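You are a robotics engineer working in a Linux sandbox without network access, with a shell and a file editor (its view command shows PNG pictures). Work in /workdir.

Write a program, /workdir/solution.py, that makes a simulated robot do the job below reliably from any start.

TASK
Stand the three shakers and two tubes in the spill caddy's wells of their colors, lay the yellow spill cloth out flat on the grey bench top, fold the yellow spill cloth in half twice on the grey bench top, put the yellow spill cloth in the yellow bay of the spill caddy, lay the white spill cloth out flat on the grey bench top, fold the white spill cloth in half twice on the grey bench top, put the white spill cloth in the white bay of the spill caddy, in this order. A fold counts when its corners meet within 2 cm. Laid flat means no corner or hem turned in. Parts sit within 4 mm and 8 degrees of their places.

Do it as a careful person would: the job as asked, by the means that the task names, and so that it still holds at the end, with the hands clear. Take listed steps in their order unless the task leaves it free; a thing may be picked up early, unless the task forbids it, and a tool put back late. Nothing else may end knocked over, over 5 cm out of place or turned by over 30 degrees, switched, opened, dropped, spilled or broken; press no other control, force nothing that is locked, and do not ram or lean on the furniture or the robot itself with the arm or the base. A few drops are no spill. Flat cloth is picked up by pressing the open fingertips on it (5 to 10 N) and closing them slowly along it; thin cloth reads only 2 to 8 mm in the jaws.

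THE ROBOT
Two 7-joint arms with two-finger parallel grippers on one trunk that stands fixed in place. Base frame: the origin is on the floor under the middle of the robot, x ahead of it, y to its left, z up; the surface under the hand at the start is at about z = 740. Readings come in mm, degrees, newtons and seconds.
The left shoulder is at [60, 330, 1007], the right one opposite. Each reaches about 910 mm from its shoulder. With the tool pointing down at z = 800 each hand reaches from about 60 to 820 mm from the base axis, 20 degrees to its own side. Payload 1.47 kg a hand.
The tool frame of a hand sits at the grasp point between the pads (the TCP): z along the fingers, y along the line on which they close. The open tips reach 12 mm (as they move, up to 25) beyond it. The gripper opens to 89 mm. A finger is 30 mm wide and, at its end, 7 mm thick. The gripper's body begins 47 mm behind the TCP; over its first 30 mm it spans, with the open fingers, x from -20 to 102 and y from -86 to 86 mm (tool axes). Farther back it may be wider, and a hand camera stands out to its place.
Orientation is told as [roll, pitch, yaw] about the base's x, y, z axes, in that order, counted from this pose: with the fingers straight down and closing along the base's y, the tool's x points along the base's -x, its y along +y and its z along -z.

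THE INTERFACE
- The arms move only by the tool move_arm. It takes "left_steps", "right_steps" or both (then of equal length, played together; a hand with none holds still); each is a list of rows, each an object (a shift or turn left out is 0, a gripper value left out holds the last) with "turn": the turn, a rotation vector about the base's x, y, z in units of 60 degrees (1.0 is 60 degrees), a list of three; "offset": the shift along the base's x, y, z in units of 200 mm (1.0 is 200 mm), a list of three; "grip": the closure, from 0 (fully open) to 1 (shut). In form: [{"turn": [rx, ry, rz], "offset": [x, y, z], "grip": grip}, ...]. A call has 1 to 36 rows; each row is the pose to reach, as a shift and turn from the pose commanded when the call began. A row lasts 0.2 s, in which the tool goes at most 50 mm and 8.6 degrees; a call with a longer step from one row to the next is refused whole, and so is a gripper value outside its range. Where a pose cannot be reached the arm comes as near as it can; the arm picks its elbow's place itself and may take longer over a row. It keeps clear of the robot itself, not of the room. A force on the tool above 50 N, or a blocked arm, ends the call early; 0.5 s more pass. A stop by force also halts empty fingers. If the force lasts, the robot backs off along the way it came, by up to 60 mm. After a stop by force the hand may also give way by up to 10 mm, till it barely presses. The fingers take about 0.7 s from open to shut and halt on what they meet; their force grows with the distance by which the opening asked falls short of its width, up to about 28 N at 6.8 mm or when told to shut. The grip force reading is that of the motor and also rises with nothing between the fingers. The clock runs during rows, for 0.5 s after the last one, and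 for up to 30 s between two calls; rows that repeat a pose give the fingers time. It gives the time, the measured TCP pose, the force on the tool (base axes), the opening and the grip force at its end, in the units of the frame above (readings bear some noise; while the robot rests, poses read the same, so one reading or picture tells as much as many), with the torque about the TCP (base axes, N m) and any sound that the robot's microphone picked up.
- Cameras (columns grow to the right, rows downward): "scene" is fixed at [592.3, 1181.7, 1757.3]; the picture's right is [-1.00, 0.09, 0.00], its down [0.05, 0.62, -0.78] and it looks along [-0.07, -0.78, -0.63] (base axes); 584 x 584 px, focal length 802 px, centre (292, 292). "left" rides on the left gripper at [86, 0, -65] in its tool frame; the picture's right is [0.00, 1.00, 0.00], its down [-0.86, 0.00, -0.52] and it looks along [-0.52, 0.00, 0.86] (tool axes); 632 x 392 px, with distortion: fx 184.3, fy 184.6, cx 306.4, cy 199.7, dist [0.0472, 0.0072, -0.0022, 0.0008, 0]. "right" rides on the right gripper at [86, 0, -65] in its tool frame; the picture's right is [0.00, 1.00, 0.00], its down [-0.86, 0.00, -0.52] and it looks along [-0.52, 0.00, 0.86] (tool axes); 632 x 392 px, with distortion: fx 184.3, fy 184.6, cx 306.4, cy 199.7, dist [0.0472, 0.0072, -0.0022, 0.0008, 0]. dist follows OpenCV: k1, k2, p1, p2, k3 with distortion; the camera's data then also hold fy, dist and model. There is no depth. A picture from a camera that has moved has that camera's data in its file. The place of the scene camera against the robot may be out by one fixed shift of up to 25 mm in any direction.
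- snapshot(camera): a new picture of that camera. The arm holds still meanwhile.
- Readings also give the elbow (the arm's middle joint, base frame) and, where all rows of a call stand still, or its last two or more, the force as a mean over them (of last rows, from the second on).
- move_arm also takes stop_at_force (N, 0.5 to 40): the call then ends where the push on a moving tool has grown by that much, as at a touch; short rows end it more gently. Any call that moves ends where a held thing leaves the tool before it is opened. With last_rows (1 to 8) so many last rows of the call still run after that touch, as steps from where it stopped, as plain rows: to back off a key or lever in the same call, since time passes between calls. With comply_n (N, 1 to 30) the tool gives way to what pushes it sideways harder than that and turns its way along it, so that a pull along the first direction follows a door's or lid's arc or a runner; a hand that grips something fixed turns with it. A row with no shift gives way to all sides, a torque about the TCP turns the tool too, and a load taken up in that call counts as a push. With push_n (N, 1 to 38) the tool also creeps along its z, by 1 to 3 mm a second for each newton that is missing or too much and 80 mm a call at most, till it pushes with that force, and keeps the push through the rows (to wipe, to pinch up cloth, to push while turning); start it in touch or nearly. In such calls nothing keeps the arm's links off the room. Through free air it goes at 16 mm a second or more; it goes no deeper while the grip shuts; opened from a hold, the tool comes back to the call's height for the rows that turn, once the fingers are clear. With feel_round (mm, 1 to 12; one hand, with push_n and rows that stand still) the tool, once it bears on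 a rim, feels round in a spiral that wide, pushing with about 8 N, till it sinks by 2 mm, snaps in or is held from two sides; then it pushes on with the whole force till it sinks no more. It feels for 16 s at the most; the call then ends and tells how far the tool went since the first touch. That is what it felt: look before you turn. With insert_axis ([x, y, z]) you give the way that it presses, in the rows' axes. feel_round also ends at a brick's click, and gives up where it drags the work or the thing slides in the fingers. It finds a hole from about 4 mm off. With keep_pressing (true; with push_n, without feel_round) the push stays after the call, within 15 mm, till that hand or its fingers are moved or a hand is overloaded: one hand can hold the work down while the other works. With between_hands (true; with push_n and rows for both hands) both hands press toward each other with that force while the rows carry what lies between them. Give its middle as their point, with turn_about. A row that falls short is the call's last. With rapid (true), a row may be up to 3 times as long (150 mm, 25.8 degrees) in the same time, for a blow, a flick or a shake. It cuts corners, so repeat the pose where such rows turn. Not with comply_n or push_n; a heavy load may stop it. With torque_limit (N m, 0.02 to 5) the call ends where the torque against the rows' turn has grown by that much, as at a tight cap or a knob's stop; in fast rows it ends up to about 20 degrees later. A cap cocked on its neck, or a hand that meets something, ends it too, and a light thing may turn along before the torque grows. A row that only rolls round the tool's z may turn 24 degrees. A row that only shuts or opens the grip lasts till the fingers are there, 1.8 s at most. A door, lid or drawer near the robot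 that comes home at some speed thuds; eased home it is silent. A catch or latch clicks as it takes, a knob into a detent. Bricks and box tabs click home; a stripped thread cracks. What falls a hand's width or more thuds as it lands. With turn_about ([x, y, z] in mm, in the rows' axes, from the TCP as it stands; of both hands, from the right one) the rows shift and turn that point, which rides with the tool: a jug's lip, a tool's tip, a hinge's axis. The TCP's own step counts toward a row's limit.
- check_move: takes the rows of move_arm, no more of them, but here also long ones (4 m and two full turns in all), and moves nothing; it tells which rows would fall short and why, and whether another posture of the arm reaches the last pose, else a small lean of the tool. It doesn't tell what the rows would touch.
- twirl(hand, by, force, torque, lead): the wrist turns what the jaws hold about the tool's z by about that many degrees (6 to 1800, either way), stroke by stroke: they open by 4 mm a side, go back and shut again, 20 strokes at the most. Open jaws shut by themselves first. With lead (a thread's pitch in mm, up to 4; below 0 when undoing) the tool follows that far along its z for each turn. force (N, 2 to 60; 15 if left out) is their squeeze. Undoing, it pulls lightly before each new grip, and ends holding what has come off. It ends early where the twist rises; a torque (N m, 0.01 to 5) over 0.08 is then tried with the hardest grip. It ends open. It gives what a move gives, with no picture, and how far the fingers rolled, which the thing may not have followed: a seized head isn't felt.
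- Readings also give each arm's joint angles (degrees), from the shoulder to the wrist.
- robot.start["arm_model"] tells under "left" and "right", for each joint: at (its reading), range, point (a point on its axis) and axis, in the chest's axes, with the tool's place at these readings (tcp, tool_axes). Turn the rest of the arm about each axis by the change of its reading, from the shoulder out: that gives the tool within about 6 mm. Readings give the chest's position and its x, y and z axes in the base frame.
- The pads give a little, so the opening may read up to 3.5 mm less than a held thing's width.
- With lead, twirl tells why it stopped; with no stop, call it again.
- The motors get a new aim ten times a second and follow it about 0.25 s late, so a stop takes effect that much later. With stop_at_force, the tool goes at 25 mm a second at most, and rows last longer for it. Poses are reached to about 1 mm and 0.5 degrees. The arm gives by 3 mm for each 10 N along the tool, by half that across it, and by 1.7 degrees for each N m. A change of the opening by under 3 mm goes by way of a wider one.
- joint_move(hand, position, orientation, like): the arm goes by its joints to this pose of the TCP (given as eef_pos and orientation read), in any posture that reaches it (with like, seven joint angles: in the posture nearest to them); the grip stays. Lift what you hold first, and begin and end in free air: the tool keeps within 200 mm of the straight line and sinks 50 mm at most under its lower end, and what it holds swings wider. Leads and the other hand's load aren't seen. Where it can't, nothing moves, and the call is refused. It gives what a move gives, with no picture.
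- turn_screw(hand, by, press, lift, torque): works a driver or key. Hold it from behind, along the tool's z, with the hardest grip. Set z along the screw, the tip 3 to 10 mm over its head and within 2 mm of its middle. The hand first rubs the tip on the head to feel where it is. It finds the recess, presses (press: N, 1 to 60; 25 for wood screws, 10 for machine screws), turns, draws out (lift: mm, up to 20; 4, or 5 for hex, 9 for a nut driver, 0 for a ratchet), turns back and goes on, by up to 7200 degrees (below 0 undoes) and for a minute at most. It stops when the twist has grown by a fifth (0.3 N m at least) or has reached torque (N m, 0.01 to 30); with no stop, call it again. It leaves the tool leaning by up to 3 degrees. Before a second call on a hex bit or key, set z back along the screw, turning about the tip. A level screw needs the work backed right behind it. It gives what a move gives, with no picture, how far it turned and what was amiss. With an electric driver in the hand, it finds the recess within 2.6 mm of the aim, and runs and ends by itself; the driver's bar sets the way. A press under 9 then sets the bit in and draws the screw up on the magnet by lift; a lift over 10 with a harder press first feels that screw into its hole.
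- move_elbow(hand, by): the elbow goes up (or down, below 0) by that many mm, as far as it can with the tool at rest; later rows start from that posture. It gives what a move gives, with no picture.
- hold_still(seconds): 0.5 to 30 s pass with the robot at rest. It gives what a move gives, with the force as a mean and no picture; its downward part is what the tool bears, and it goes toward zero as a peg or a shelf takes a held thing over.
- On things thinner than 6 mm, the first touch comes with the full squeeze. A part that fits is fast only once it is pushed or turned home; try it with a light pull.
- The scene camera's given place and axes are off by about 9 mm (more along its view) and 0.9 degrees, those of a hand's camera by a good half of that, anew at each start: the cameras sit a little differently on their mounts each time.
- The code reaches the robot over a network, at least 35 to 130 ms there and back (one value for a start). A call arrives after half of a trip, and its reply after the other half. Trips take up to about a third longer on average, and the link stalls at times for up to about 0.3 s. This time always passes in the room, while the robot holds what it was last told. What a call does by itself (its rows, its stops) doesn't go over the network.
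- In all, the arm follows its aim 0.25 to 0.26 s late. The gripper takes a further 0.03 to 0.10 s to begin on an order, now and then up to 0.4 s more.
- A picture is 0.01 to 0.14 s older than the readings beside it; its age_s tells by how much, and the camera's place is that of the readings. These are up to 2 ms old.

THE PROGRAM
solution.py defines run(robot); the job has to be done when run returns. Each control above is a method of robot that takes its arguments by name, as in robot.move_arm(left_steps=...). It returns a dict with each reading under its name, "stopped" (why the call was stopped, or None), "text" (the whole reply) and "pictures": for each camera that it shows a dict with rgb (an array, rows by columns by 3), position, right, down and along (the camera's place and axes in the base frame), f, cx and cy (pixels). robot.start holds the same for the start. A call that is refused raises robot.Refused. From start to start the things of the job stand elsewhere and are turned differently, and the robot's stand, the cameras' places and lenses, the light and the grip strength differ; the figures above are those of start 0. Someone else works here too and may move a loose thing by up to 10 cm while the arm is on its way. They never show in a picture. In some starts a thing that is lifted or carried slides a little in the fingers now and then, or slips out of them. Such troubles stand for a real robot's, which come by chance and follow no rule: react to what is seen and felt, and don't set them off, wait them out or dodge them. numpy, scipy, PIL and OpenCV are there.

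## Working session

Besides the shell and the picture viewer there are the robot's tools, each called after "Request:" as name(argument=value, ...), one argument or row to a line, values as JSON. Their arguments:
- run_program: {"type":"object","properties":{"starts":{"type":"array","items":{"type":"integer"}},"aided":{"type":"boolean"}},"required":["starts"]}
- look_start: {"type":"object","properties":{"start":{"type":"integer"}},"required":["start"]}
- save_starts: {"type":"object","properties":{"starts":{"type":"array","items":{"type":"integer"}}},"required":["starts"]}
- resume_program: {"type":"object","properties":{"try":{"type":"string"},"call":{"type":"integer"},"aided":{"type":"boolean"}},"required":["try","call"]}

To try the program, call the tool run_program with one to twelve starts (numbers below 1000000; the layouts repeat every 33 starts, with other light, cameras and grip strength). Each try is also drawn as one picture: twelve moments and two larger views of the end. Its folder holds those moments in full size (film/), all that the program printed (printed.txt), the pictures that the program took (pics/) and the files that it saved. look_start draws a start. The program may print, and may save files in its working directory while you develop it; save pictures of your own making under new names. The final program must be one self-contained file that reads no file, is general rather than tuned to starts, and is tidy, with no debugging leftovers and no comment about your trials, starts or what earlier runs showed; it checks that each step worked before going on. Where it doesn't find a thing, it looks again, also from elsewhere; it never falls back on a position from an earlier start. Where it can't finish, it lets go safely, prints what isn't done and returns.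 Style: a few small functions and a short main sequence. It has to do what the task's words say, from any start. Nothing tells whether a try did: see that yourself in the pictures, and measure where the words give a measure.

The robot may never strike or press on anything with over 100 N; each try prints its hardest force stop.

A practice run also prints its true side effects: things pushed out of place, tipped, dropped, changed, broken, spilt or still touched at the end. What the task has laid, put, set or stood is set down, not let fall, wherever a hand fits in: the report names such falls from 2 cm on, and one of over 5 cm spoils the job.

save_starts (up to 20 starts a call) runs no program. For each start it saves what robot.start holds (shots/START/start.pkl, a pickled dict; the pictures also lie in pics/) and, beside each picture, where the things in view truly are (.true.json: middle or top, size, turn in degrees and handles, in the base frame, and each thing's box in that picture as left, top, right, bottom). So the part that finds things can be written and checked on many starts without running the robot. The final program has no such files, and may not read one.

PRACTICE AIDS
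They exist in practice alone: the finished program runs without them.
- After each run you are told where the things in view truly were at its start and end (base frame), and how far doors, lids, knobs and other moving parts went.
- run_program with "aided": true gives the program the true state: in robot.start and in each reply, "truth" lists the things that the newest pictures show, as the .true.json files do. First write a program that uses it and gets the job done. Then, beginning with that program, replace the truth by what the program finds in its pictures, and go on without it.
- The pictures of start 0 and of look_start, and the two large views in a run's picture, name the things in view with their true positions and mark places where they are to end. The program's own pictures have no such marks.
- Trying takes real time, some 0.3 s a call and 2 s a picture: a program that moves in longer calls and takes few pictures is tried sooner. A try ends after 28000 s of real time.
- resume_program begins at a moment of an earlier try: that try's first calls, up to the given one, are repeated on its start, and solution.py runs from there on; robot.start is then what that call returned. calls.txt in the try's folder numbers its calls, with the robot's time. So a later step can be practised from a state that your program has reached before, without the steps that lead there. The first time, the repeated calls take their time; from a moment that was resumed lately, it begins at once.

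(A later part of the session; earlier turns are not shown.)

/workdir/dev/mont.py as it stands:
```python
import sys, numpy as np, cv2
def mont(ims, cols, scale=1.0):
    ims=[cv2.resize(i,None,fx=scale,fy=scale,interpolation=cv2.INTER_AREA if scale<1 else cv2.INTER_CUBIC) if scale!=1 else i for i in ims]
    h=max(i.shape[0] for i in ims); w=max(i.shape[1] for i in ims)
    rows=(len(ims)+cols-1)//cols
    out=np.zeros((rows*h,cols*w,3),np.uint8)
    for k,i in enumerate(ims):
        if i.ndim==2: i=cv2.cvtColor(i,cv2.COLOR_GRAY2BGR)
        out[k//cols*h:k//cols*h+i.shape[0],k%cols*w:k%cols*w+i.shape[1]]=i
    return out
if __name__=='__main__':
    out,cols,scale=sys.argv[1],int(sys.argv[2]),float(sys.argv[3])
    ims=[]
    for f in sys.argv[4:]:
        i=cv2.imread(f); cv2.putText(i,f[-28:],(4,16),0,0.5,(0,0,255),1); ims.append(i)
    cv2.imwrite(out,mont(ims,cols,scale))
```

View /workdir/dev/view/a.png

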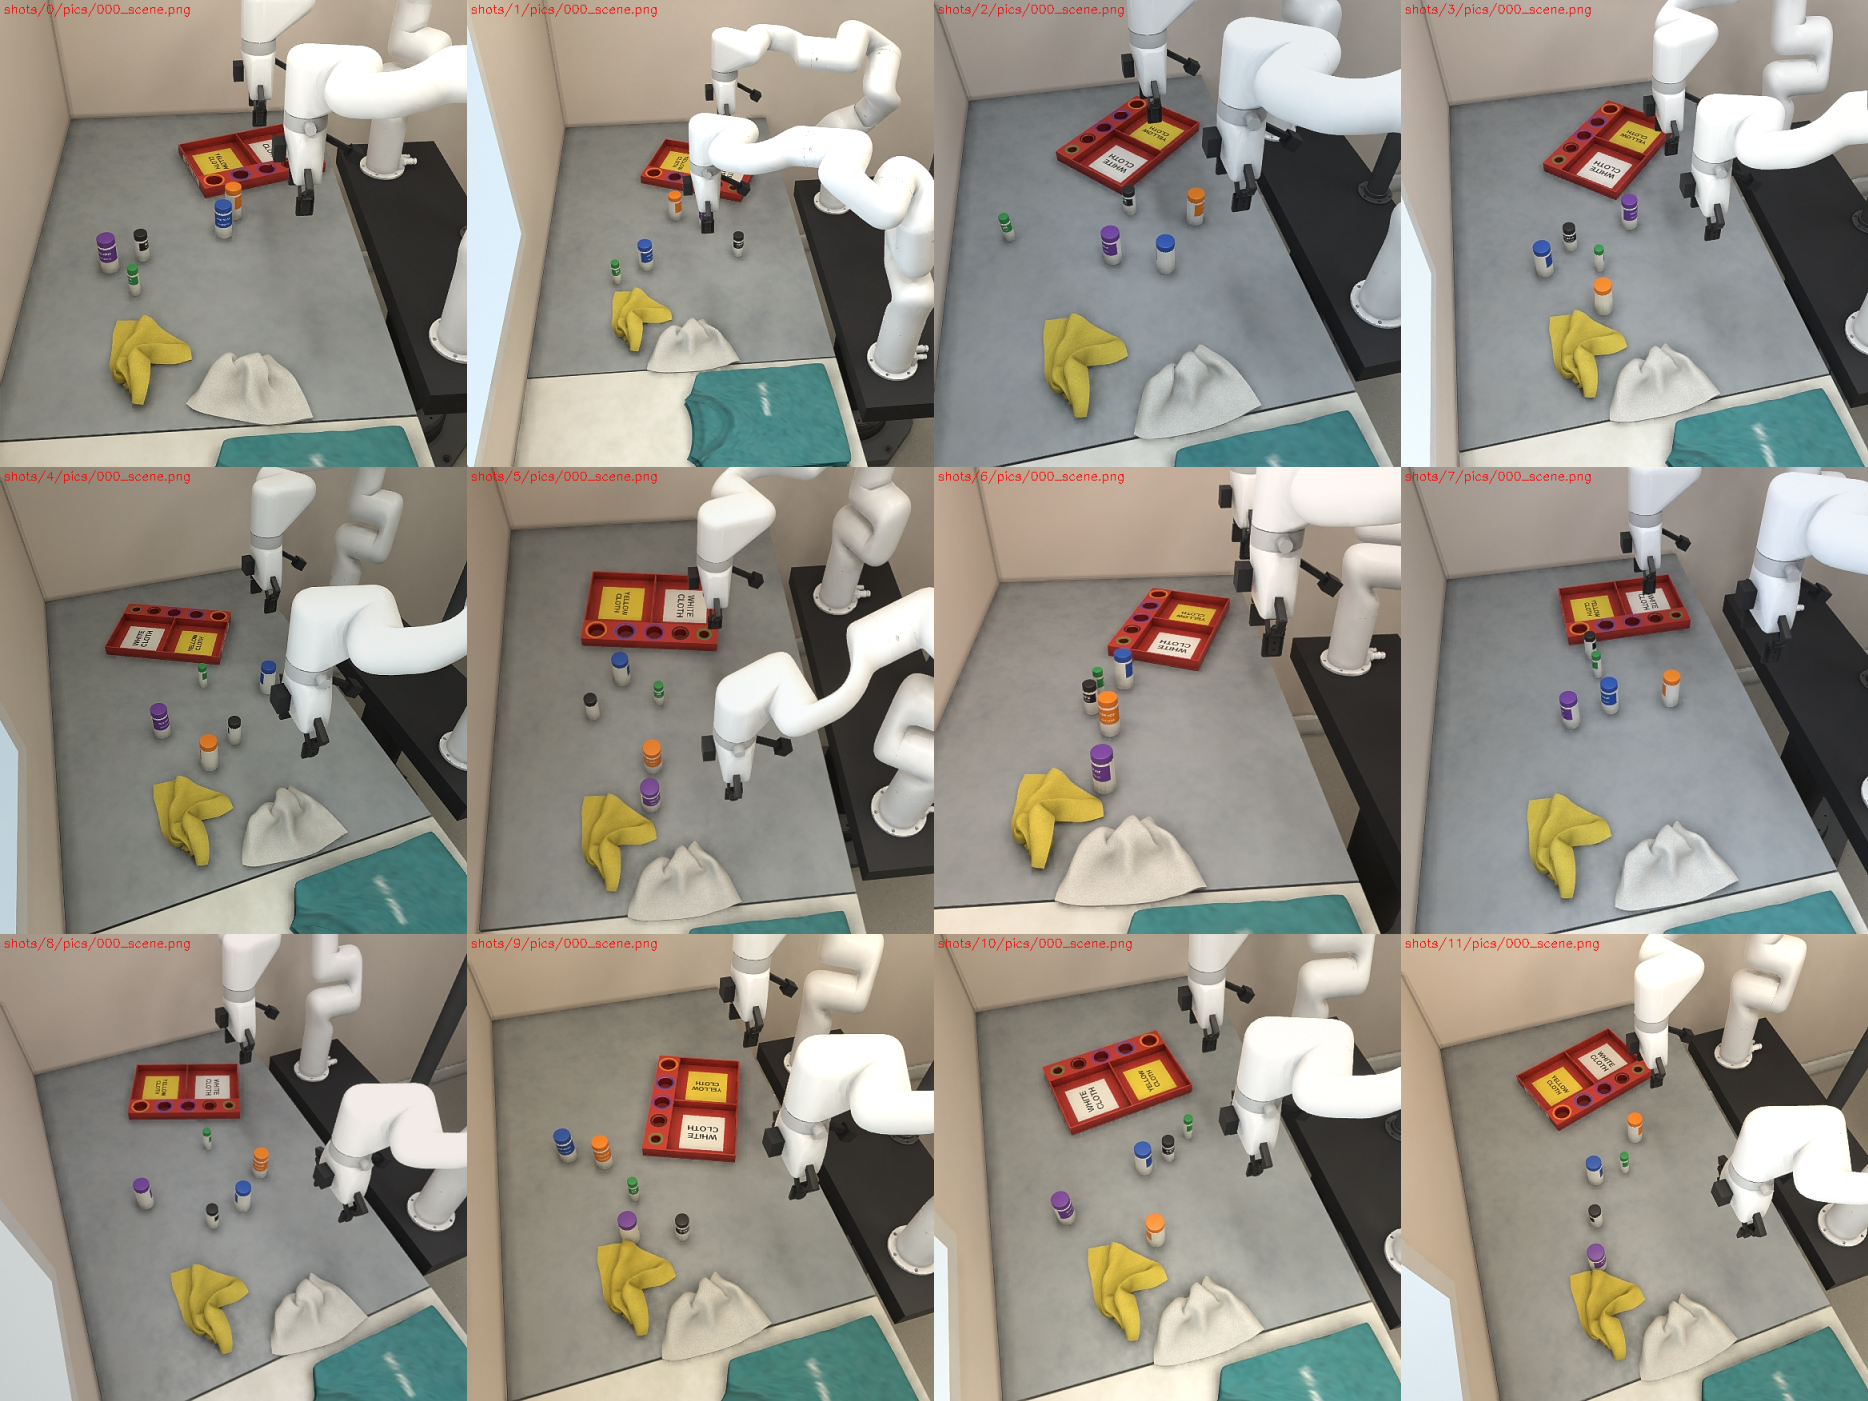

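View /workdir/dev/view/b.png

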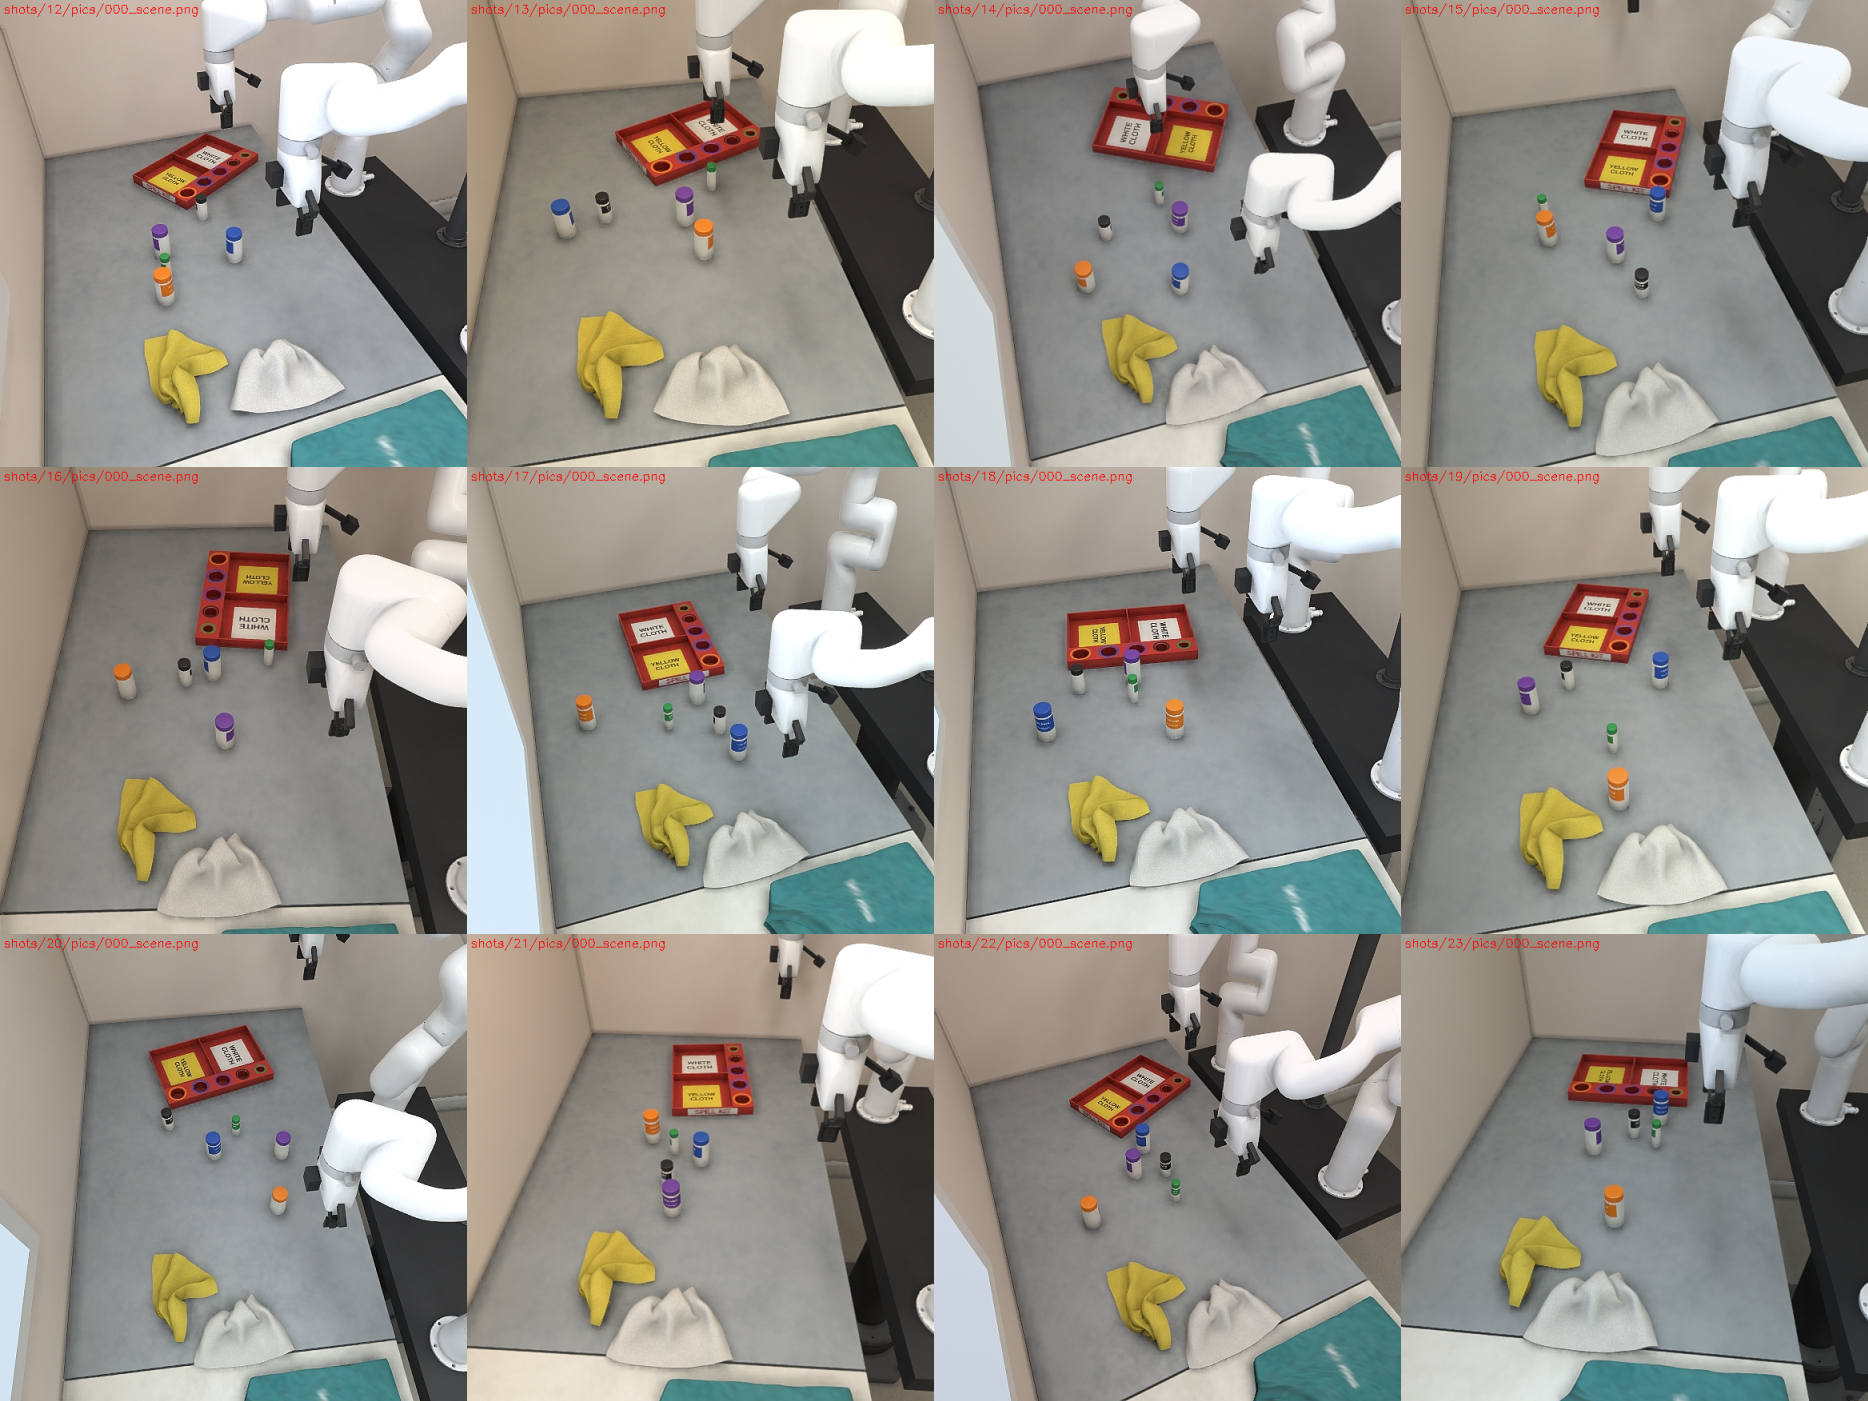

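View /workdir/dev/view/c.png

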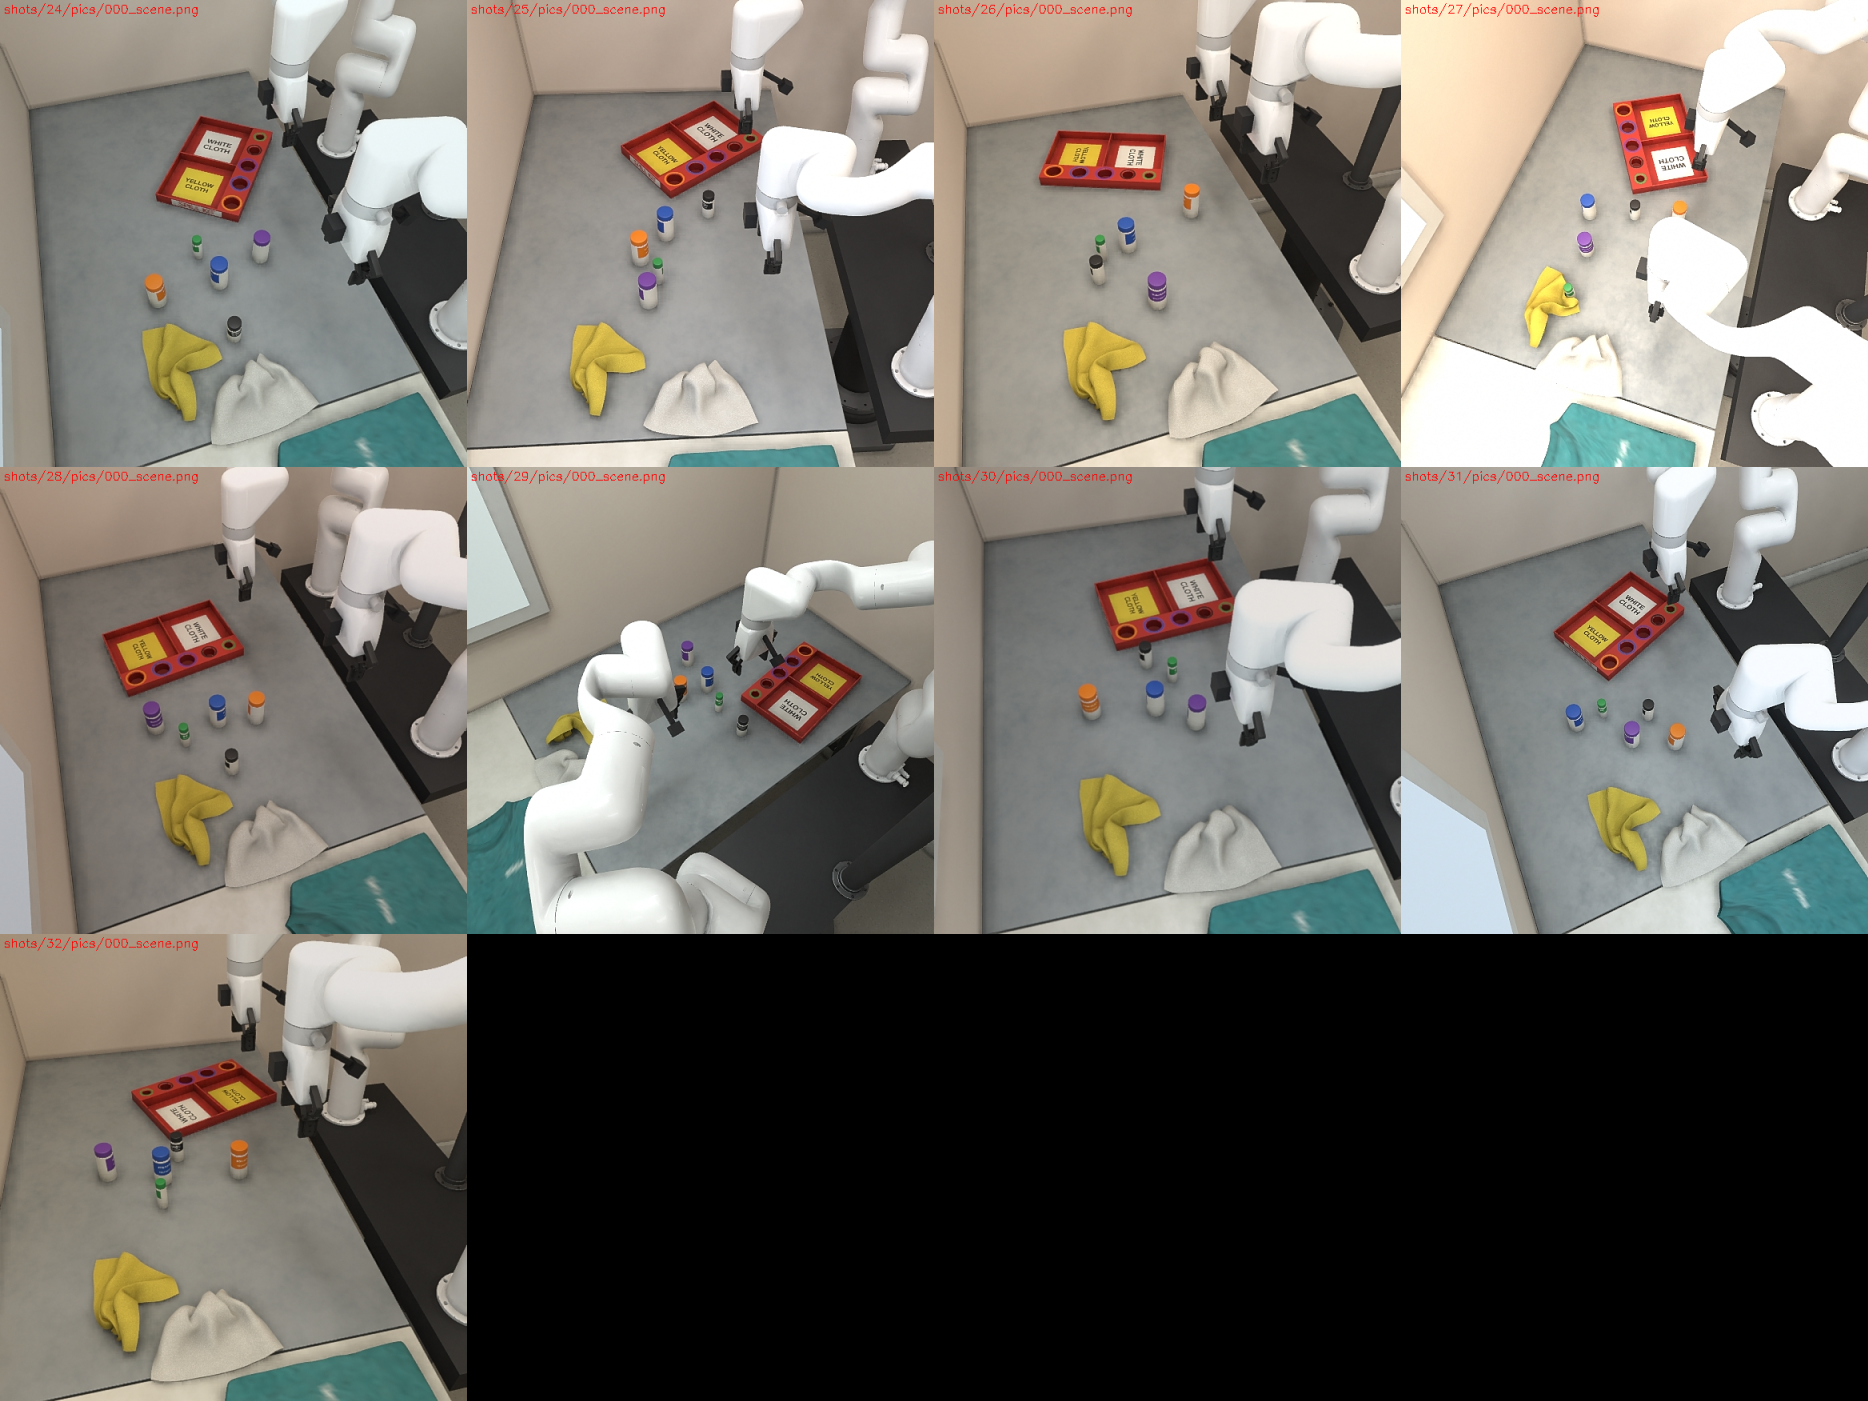

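```bash
cd /workdir; python3 - <<'E'
import json,pickle,numpy as np
names=set()
for s in range(33):
    T={}
    for c in ('scene','left','right'):
        for t in json.load(open(f'shots/{s}/pics/000_{c}.true.json'))['things']: T[t['name']]=t
    d=pickle.load(open(f'shots/{s}/start.pkl','rb'))
    f=lambda v:','.join(str(int(x)) for x in v)
    b=np.array(T['grey bench top']['top'])-[599,-98,0]
    for k in T:
        if k not in names: names.add(k); print('   new',T[k])
    print(s,'Y',' '.join(f(np.array(c)-b) for c in T['yellow spill cloth']['corners']),'W',' '.join(f(np.array(c)-b) for c in T['white spill cloth']['corners']),'B',' '.join(f(t['centre'][:2]) for k,t in T.items() if 'shaker' in k or 'tube' in k))
E
```

```text
   new {'name': 'spill caddy', 'centre': [436.0, -390.0, 756.0], 'size': [248.0, 364.0, 32.0], 'yaw': 107.0, 'tilt': 0, 'foot_top_z': [740.0, 772.0], 'box': [-101, -94, 265, 235]}
   new {'name': 'orange acid neutralizer shaker', 'centre': [503.0, -135.0, 787.0], 'size': [42.0, 42.0, 95.0], 'yaw': -74.0, 'tilt': 0, 'foot_top_z': [740.0, 835.0], 'box': [287, 159, 313, 200]}
   new {'name': 'blue base neutralizer shaker', 'centre': [532.0, -62.0, 787.0], 'size': [42.0, 42.0, 95.0], 'yaw': 178.0, 'tilt': 0, 'foot_top_z': [740.0, 835.0], 'box': [325, 172, 353, 213]}
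   new {'name': 'purple absorbent shaker', 'centre': [808.0, 47.0, 787.0], 'size': [42.0, 42.0, 95.0], 'yaw': 160.0, 'tilt': 0, 'foot_top_z': [740.0, 835.0], 'box': [359, 263, 384, 304]}
   new {'name': 'black waste bag tube', 'centre': [732.0, 16.0, 780.0], 'size': [32.0, 32.0, 80.0], 'yaw': -96.0, 'tilt': 0, 'foot_top_z': [740.0, 820.0], 'box': [351, 244, 372, 277]}
   new {'name': 'green test strip tube', 'centre': [744.0, 136.0, 780.0], 'size': [24.0, 24.0, 80.0], 'yaw': 138.0, 'tilt': 0, 'foot_top_z': [740.0, 820.0]}
   new {'name': 'yellow spill cloth', 'centre': [726.0, 347.0, 759.0], 'corners': [[620.0, 342.0, 743.0], [779.0, 224.0, 743.0], [784.0, 343.0, 743.0], [713.0, 452.0, 755.0]], 'top_z': 807.0, 'box': [429, 215, 550, 275]}
   new {'name': 'grey bench top', 'top': [599.0, -98.0, 740.0], 'size': [1192.0, 790.0], 'yaw': -90.0}
   new {'name': 'yellow bay of the spill caddy', 'top': [531.0, -392.0, 744.0], 'size': [180.0, 176.0], 'yaw': 107.0}
   new {'name': 'white spill cloth', 'centre': [512.0, 419.0, 760.0], 'corners': [[397.0, 498.0, 743.0], [466.0, 353.0, 756.0], [632.0, 450.0, 743.0], [618.0, 464.0, 744.0]], 'top_z': 803.0, 'box': [549, 92, 737, 223]}
   new {'name': 'white bay of the spill caddy', 'top': [358.0, -444.0, 744.0], 'size': [180.0, 176.0], 'yaw': 107.0}
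0 Y 620,342,3 779,224,3 784,343,3 713,452,15 W 397,498,3 466,353,16 632,450,3 618,464,4 B 503,-135 532,-62 808,47 732,16 744,136
1 Y 620,342,3 779,224,3 784,343,3 713,452,15 W 451,500,3 537,363,19 670,450,7 691,506,3 B 589,-301 687,-77 494,-252 407,-109 774,-21
2 Y 620,343,3 779,224,3 784,343,3 713,452,15 W 390,495,3 477,363,31 599,431,31 615,510,4 B 395,-3 499,132 615,80 552,-68 854,-36
3 Y 620,343,3 779,224,3 784,343,3 713,452,15 W 451,500,3 537,363,19 669,450,7 691,507,3 B 651,125 773,-21 532,-134 698,-86 637,1
   new {'name': 'folded teal scrub top', 'centre': [486.0, 641.0, 749.0], 'size': [286.0, 372.0, 20.0], 'yaw': -91.0, 'tilt': 0, 'foot_top_z': [736.0, 762.0], 'box': [643, 134, 767, 241]}
4 Y 620,342,3 779,224,3 784,343,3 713,452,15 W 403,481,3 479,339,20 618,419,14 644,473,3 B 685,158 450,-45 773,19 602,104 621,-121
5 Y 620,343,3 779,224,3 784,343,3 713,452,15 W 451,500,3 537,363,19 669,450,7 691,507,3 B 615,159 678,-100 626,257 755,1 588,-23
6 Y 620,343,3 779,224,3 784,343,3 713,452,15 W 451,500,3 537,363,19 669,450,7 691,507,3 B 662,-101 630,-272 669,65 705,-175 689,-228
7 Y 620,343,3 779,224,3 784,343,3 713,452,15 W 399,484,3 484,346,18 632,465,3 621,493,4 B 457,-47 611,-55 712,-29 628,-262 623,-181
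8 Y 620,343,3 779,224,3 784,343,3 713,452,15 W 389,507,3 464,366,24 613,455,3 614,502,4 B 439,24 532,110 777,-4 629,130 544,-129
9 Y 621,344,3 779,225,3 784,343,3 711,451,15 W 451,500,3 537,363,19 669,450,7 691,507,3 B 726,-111 814,-157 701,121 581,146 670,14
10 Y 620,343,3 779,224,3 784,343,3 713,452,15 W 451,500,3 537,363,19 669,450,7 691,507,3 B 620,140 602,-58 814,29 533,-77 465,-130
11 Y 622,344,3 780,226,3 784,344,3 712,452,13 W 451,500,3 537,363,19 669,450,7 691,507,3 B 486,-121 638,-21 704,220 674,107 551,-23
12 Y 620,342,3 779,224,3 784,343,3 713,452,15 W 412,473,3 487,328,15 636,426,3 634,454,14 B 709,-32 505,-120 685,-194 542,-320 691,-105
13 Y 620,342,3 779,224,3 784,343,3 713,452,15 W 412,489,3 481,343,15 616,396,10 650,447,3 B 502,86 815,-34 529,-29 722,-66 446,-139
14 Y 620,343,3 779,224,3 784,343,3 713,452,15 W 451,500,3 537,363,19 669,450,7 691,507,3 B 795,17 569,85 519,-94 716,-119 550,-191
15 Y 620,342,3 779,224,3 784,343,3 713,452,15 W 451,500,3 537,363,19 670,450,7 691,506,3 B 724,-44 428,-68 564,50 527,171 726,-132
16 Y 620,343,3 779,224,3 784,343,3 713,452,15 W 451,500,3 537,363,19 669,450,7 691,507,3 B 798,-169 584,-222 555,-19 652,-201 439,-260
17 Y 620,343,3 779,224,3 784,343,3 713,452,15 W 451,500,3 537,363,19 669,450,7 691,507,3 B 904,-89 554,129 596,-97 573,34 698,-18
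18 Y 620,342,3 779,224,3 784,343,3 713,452,15 W 451,500,3 537,363,19 670,450,7 691,506,3 B 513,67 816,4 577,-155 722,-151 589,-80
19 Y 620,343,3 779,224,3 784,343,3 713,452,15 W 411,503,3 485,358,15 645,471,3 630,483,7 B 628,329 465,-33 809,6 708,-66 621,179
20 Y 620,343,3 779,224,3 784,343,3 713,452,15 W 451,500,3 537,363,19 669,450,7 691,507,3 B 430,-75 591,-274 390,-252 723,-395 517,-346
21 Y 620,343,3 779,224,3 784,343,3 713,452,15 W 451,500,3 537,363,19 669,450,7 691,507,3 B 733,-159 591,-75 651,98 671,13 665,-108
22 Y 620,342,3 779,224,3 784,343,3 713,452,15 W 451,500,3 537,363,19 670,450,7 691,506,3 B 764,166 534,-33 599,54 513,88 527,187
23 Y 620,343,3 779,224,3 784,343,3 713,452,15 W 451,500,3 537,363,19 669,450,7 691,507,3 B 615,159 535,-240 702,-87 603,-167 541,-128
24 Y 620,342,3 779,224,3 784,343,3 713,452,15 W 451,500,3 537,363,19 670,450,7 691,506,3 B 727,54 569,50 445,6 578,199 599,-45
25 Y 620,343,3 779,224,3 784,343,3 713,452,15 W 384,481,3 466,345,28 615,457,3 608,486,5 B 683,-18 617,-98 662,114 501,-172 638,51
26 Y 620,342,3 779,224,3 784,343,3 713,452,15 W 379,488,3 471,356,20 602,457,16 618,514,3 B 434,-10 634,67 607,258 727,152 705,86
27 Y 634,323,3 776,224,3 781,363,3 709,450,13 W 451,500,3 537,363,19 669,450,7 691,507,3 B 446,-141 714,-81 679,40 577,-118 674,185
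28 Y 620,342,3 779,224,3 784,343,3 713,452,15 W 451,500,3 537,363,19 670,450,7 691,506,3 B 481,122 580,99 742,66 592,248 679,136
29 Y 620,342,3 779,224,3 784,343,3 713,452,15 W 451,500,3 537,363,19 670,450,7 691,506,3 B 628,8 608,-88 749,-105 396,-66 512,-64
30 Y 620,343,3 779,224,3 784,343,3 713,452,15 W 404,503,3 473,358,17 619,440,16 644,494,3 B 731,-53 577,-29 490,31 573,-175 517,-112
31 Y 620,343,3 779,224,3 784,343,3 713,452,15 W 451,500,3 537,363,19 669,450,7 691,507,3 B 499,83 733,-83 607,28 533,-27 651,-84
32 Y 620,343,3 779,224,3 784,343,3 713,452,15 W 451,500,3 537,363,19 669,450,7 691,507,3 B 422,-132 611,-149 744,-192 565,-226 622,-61
```

```bash
cd /workdir; cat > solution.py <<'E'
import os, sys, time
import numpy as np

def rows(d, n, grip=None):
    out=[]
    for i in range(1,n+1):
        r={"offset":[float(x)*i/n/200 for x in d]}
        if grip is not None: r["grip"]=grip
        out.append(r)
    return out

def run(robot):
    print(os.getcwd(), os.path.exists('/workdir/dev/mont.py'), os.cpu_count())
    print([m for m in dir(robot) if not m.startswith('_')])
    t=time.time()
    r=robot.move_arm(left_steps=rows([100,150,-50],8), right_steps=rows([0,-250,-30],8))
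    print('move',time.time()-t); print(r['text']); print(r.keys(), r['pictures'].keys())
    for c in ('scene','left','right'):
        t=time.time()
        r=robot.snapshot(camera=c)
        print('snap',time.time()-t, r['t'], list(r.keys()), r['pictures'].keys())
    print(r['text'])
    t=time.time()
    r=robot.hold_still(seconds=10)
    print('hold',time.time()-t); print(r['text'])
    t=time.time()
    r=robot.check_move(left_steps=rows([400,0,-200],8))
    print('check',time.time()-t); print(r)
    t=time.time()
    r=robot.move_arm(left_steps=rows([0,0,-100],30,1.0))
    print('move',time.time()-t); print(r['text'])
    r=robot.snapshot(camera='left')
    print(r.get('truth'))
E
```

```text
(no output)
```

Request:
run_program(
  starts=[0],
  aided=true,
)

```text
start 0: the program crashed; ended at 3 s after 2 calls; force stops 0; side effects: none; picture: runs/003_start0/film.png
truly, at the start (base frame, mm): spill caddy middle [436.0, -390.0, 756.0], turned 107.0 degrees; orange acid neutralizer shaker middle [503.0, -135.0, 787.0], turned -74.0 degrees; blue base neutralizer shaker middle [532.0, -62.0, 787.0], turned 178.0 degrees; purple absorbent shaker middle [808.0, 47.0, 787.0], turned 160.0 degrees; black waste bag tube middle [732.0, 16.0, 780.0], turned -96.0 degrees; green test strip tube middle [744.0, 136.0, 780.0], turned 138.0 degrees; yellow spill cloth middle [726.0, 347.0, 759.0]; grey bench top top [599.0, -98.0, 740.0], turned -90.0 degrees; yellow bay of the spill caddy top [531.0, -392.0, 744.0], turned 107.0 degrees; white spill cloth middle [512.0, 419.0, 760.0]; white bay of the spill caddy top [358.0, -444.0, 744.0], turned 107.0 degrees
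truly, at the end (base frame, mm): spill caddy middle [436.0, -390.0, 756.0], turned 107.0 degrees; orange acid neutralizer shaker middle [503.0, -135.0, 787.0], turned -74.0 degrees; blue base neutralizer shaker middle [532.0, -62.0, 787.0], turned 178.0 degrees; purple absorbent shaker middle [808.0, 47.0, 787.0], turned 160.0 degrees; black waste bag tube middle [732.0, 16.0, 780.0], turned -96.0 degrees; green test strip tube middle [744.0, 136.0, 780.0], turned 138.0 degrees; yellow spill cloth middle [726.0, 347.0, 759.0]; grey bench top top [599.0, -98.0, 740.0], turned -90.0 degrees; yellow bay of the spill caddy top [531.0, -392.0, 744.0], turned 107.0 degrees; white spill cloth middle [512.0, 419.0, 760.0]; white bay of the spill caddy top [358.0, -444.0, 744.0], turned 107.0 degrees; folded teal scrub top middle [429.0, 688.0, 769.0], turned -89.0 degrees; folded teal scrub top middle [436.0, 691.0, 749.0], turned -91.0 degrees
/workdir/runs/003_start0 True 2
['Refused', 'start']
move 2.273103713989258
t: 2.3
left_eef_pos: [503.2, 383.7, 1016.0]
left_orientation: [0.0, 0.0, 0.0]
left_contact_force: [-0.9, 0.9, 0.6]
left_moment: [0.0, -0.03, -0.01]
left_opening: 88.6
left_grip_force: 0.0
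left_joint angles: [63.2, -15.0, -63.9, 115.0, -14.1, 72.2, -175.5]
left_elbow: [77.0, 399.1, 1295.1]
right_eef_pos: [445.9, -370.8, 1020.5]
right_orientation: [0.0, 0.0, 0.0]
right_contact_force: [-0.9, -0.7, 0.2]
right_moment: [-0.02, 0.02, 0.0]
right_opening: 88.7
right_grip_force: 0.1
right_joint angles: [32.7, -21.3, -33.4, 125.6, -12.0, 72.9, -175.3]
right_elbow: [20.9, -389.3, 1296.9]
left joints allow a turn about the tool's z of: [30.0, -360.0]
right joints allow a turn about the tool's z of: [360.0, 0.0]
chest position: [0.0, 0.1, 1007.1]
chest axes: [[1.0, -0.0001, 0.0], [0.0001, 1.0, 0.0], [0.0, 0.0, 1.0]]
dict_keys(['stopped', 'text', 't', 'left_eef_pos', 'left_orientation', 'left_contact_force', 'left_moment', 'left_opening', 'left_grip_force', 'left_joint angles', 'left_elbow', 'right_eef_pos', 'right_orientation', 'right_contact_force', 'right_moment', 'right_opening', 'right_grip_force', 'right_joint angles', 'right_elbow', "left joints allow a turn about the tool's z of", "right joints allow a turn about the tool's z of", 'chest position', 'chest axes', 'truth', 'pictures']) dict_keys([])
Traceback (most recent call last):
  File "solution.py", line 21, in run
    print('snap',time.time()-t, r['t'], list(r.keys()), r['pictures'].keys())
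                                ~^^^^^
KeyError: 't'
```

```bash
cd /workdir; sed -i "s/time.time()-t, r\['t'\], list/time.time()-t, list/" solution.py; ls -R runs/003_start0; cat runs/003_start0/calls.txt
```

```text
runs/003_start0:
calls.txt
film
film.png
pics
printed.txt
solution.py

runs/003_start0/film:
00_0s.png
01_0s.png
02_0s.png
03_2s.png
04_2s.png
05_2s.png
06_2s.png
07_2s.png
08_2s.png
09_3s.png
10_3s.png
11_3s.png

runs/003_start0/pics:
000_left.json
000_left.png
000_right.json
000_right.png
000_scene.json
000_scene.png
002_scene.json
002_scene.png
1 2.3 s move_arm
2 2.5 s snapshot
```

Request:
run_program(
  starts=[0],
  aided=true,
)

```text
start 0: the program ran to its end; ended at 20 s after 8 calls; force stops 0; side effects: none; picture: runs/004_start0/film.png
truly, at the start (base frame, mm): spill caddy middle [436.0, -390.0, 756.0], turned 107.0 degrees; orange acid neutralizer shaker middle [503.0, -135.0, 787.0], turned -74.0 degrees; blue base neutralizer shaker middle [532.0, -62.0, 787.0], turned 178.0 degrees; purple absorbent shaker middle [808.0, 47.0, 787.0], turned 160.0 degrees; black waste bag tube middle [732.0, 16.0, 780.0], turned -96.0 degrees; green test strip tube middle [744.0, 136.0, 780.0], turned 138.0 degrees; yellow spill cloth middle [726.0, 347.0, 759.0]; grey bench top top [599.0, -98.0, 740.0], turned -90.0 degrees; yellow bay of the spill caddy top [531.0, -392.0, 744.0], turned 107.0 degrees; white spill cloth middle [512.0, 419.0, 760.0]; white bay of the spill caddy top [358.0, -444.0, 744.0], turned 107.0 degrees
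truly, at the end (base frame, mm): spill caddy middle [436.0, -390.0, 756.0], turned 107.0 degrees; orange acid neutralizer shaker middle [503.0, -135.0, 787.0], turned -74.0 degrees; blue base neutralizer shaker middle [532.0, -62.0, 787.0], turned 178.0 degrees; purple absorbent shaker middle [808.0, 47.0, 787.0], turned 160.0 degrees; black waste bag tube middle [732.0, 16.0, 780.0], turned -96.0 degrees; green test strip tube middle [744.0, 136.0, 780.0], turned 138.0 degrees; yellow spill cloth middle [726.0, 347.0, 759.0]; grey bench top top [599.0, -98.0, 740.0], turned -90.0 degrees; yellow bay of the spill caddy top [531.0, -392.0, 744.0], turned 107.0 degrees; white spill cloth middle [512.0, 419.0, 760.0]; white bay of the spill caddy top [358.0, -444.0, 744.0], turned 107.0 degrees; folded teal scrub top middle [429.0, 688.0, 769.0], turned -89.0 degrees; folded teal scrub top middle [436.0, 691.0, 749.0], turned -91.0 degrees
ing: 0.2
left_grip_force: 22.4
left_joint angles: [83.5, -26.0, -83.8, 126.0, -30.0, 60.6, -163.8]
left_elbow: [98.4, 458.0, 1273.3]
right_eef_pos: [446.5, -370.8, 1020.5]
right_orientation: [0.0, 0.0, 0.0]
right_contact_force: [-0.9, -0.6, 0.1]
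right_moment: [0.02, 0.03, 0.0]
right_opening: 88.7
right_grip_force: 0.1
right_joint angles: [32.3, -21.1, -33.1, 125.5, -11.9, 72.8, -175.4]
right_elbow: [21.9, -388.3, 1296.9]
left joints allow a turn about the tool's z of: [30.0, -360.0]
chest position: [0.0, 0.1, 1007.1]
chest axes: [[1.0, 0.0, 0.0], [0.0, 1.0, 0.0], [0.0, 0.0, 1.0]]
[{'name': 'spill caddy', 'centre': [436.0, -390.0, 756.0], 'size': [248.0, 364.0, 32.0], 'yaw': 107.0, 'tilt': 0, 'foot_top_z': [740.0, 772.0]}, {'name': 'orange acid neutralizer shaker', 'centre': [503.0, -135.0, 787.0], 'size': [42.0, 42.0, 95.0], 'yaw': -74.0, 'tilt': 0, 'foot_top_z': [740.0, 835.0]}, {'name': 'blue base neutralizer shaker', 'centre': [532.0, -62.0, 787.0], 'size': [42.0, 42.0, 95.0], 'yaw': 178.0, 'tilt': 0, 'foot_top_z': [740.0, 835.0]}, {'name': 'purple absorbent shaker', 'centre': [808.0, 47.0, 787.0], 'size': [42.0, 42.0, 95.0], 'yaw': 160.0, 'tilt': 0, 'foot_top_z': [740.0, 835.0]}, {'name': 'black waste bag tube', 'centre': [732.0, 16.0, 780.0], 'size': [32.0, 32.0, 80.0], 'yaw': -96.0, 'tilt': 0, 'foot_top_z': [740.0, 820.0]}, {'name': 'green test strip tube', 'centre': [744.0, 136.0, 780.0], 'size': [24.0, 24.0, 80.0], 'yaw': 138.0, 'tilt': 0, 'foot_top_z': [740.0, 820.0]}, {'name': 'yellow spill cloth', 'centre': [726.0, 347.0, 759.0], 'corners': [[620.0, 342.0, 743.0], [779.0, 224.0, 743.0], [784.0, 343.0, 743.0], [713.0, 452.0, 755.0]], 'top_z': 807.0}, {'name': 'grey bench top', 'top': [599.0, -98.0, 740.0], 'size': [1192.0, 790.0], 'yaw': -90.0}, {'name': 'yellow bay of the spill caddy', 'top': [531.0, -392.0, 744.0], 'size': [180.0, 176.0], 'yaw': 107.0}, {'name': 'white spill cloth', 'centre': [512.0, 419.0, 760.0], 'corners': [[397.0, 498.0, 743.0], [466.0, 353.0, 756.0], [632.0, 450.0, 743.0], [618.0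, 464.0, 744.0]], 'top_z': 803.0}, {'name': 'white bay of the spill caddy', 'top': [358.0, -444.0, 744.0], 'size': [180.0, 176.0], 'yaw': 107.0}, {'name': 'folded teal scrub top', 'centre': [429.0, 688.0, 769.0], 'size': [286.0, 372.0, 20.0], 'yaw': -89.0, 'tilt': 0, 'foot_top_z': [756.0, 781.0]}, {'name': 'folded teal scrub top', 'centre': [436.0, 691.0, 749.0], 'size': [286.0, 372.0, 20.0], 'yaw': -91.0, 'tilt': 0, 'foot_top_z': [736.0, 762.0]}]
```

```bash
cd /workdir; grep -E "^(move|snap|hold|check|\{)" runs/004_start0/printed.txt | cut -c1-1500; cat runs/004_start0/calls.txt; ls runs/004_start0/pics; python3 dev/mont.py dev/view/a.png 2 1.5 runs/004_start0/pics/00[348]*.png runs/004_start0/film/11*.png
```

```text
move 2.822200298309326
snap 1.2338616847991943 ['stopped', 'text', 'taken', 'truth', 'pictures'] dict_keys(['scene'])
snap 0.9910881519317627 ['stopped', 'text', 'taken', 'truth', 'pictures'] dict_keys(['left'])
snap 1.2083330154418945 ['stopped', 'text', 'taken', 'truth', 'pictures'] dict_keys(['right'])
hold 10.31742548942566
check 1.2261962890625
{'stopped': None, 'text': 'left hand would fall short: row 6, 7, 8 (row 6: joint 7 at its end (1 is at the shoulder); short by 32.0 mm and 0.0 degrees; no clear posture reaches the last pose from here)', 'left hand would fall short': 'row 6, 7, 8 (row 6: joint 7 at its end (1 is at the shoulder); short by 32.0 mm and 0.0 degrees; no clear posture reaches the last pose from here)', 'truth': [{'name': 'spill caddy', 'centre': [436.0, -390.0, 756.0], 'size': [248.0, 364.0, 32.0], 'yaw': 107.0, 'tilt': 0, 'foot_top_z': [740.0, 772.0]}, {'name': 'orange acid neutralizer shaker', 'centre': [503.0, -135.0, 787.0], 'size': [42.0, 42.0, 95.0], 'yaw': -74.0, 'tilt': 0, 'foot_top_z': [740.0, 835.0]}, {'name': 'blue base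 neutralizer shaker', 'centre': [532.0, -62.0, 787.0], 'size': [42.0, 42.0, 95.0], 'yaw': 178.0, 'tilt': 0, 'foot_top_z': [740.0, 835.0]}, {'name': 'purple absorbent shaker', 'centre': [808.0, 47.0, 787.0], 'size': [42.0, 42.0, 95.0], 'yaw': 160.0, 'tilt': 0, 'foot_top_z': [740.0, 835.0]}, {'name': 'black waste bag tube', 'centre': [732.0, 16.0, 780.0], 'size': [32.0, 32.0, 80.0], 'yaw': -96.0, 'tilt': 0, 'foot_top_z': [740.0, 820.0]}, {'name': 'green test strip tube', 'centre': [744.0, 136.0, 780.0], 'size': [24.0, 24.0, 80.0], 'yaw': 138.0, 'tilt': 0, 'foot_top_z': [740.0, 820.0]}, {'name': 'yellow spill cloth', 'centre': [726.0, 347.0, 759.0], 'corners': [[620.0, 342.0, 743.0], [779.0, 224.0, 743.0], [784.0, 343.0, 743.0], [713.0, 452.0, 755.0]], 'top_z': 807.0}, {'nam
move 8.764982223510742
1 2.4 s move_arm
2 2.5 s snapshot
3 2.6 s snapshot
4 2.7 s snapshot
5 13.3 s hold_still
6 13.4 s check_move
7 20.1 s move_arm
8 20.2 s snapshot
000_left.json
000_left.png
000_right.json
000_right.png
000_scene.json
000_scene.png
002_scene.json
002_scene.png
003_left.json
003_left.png
004_right.json
004_right.png
010_left.json
010_left.png
```

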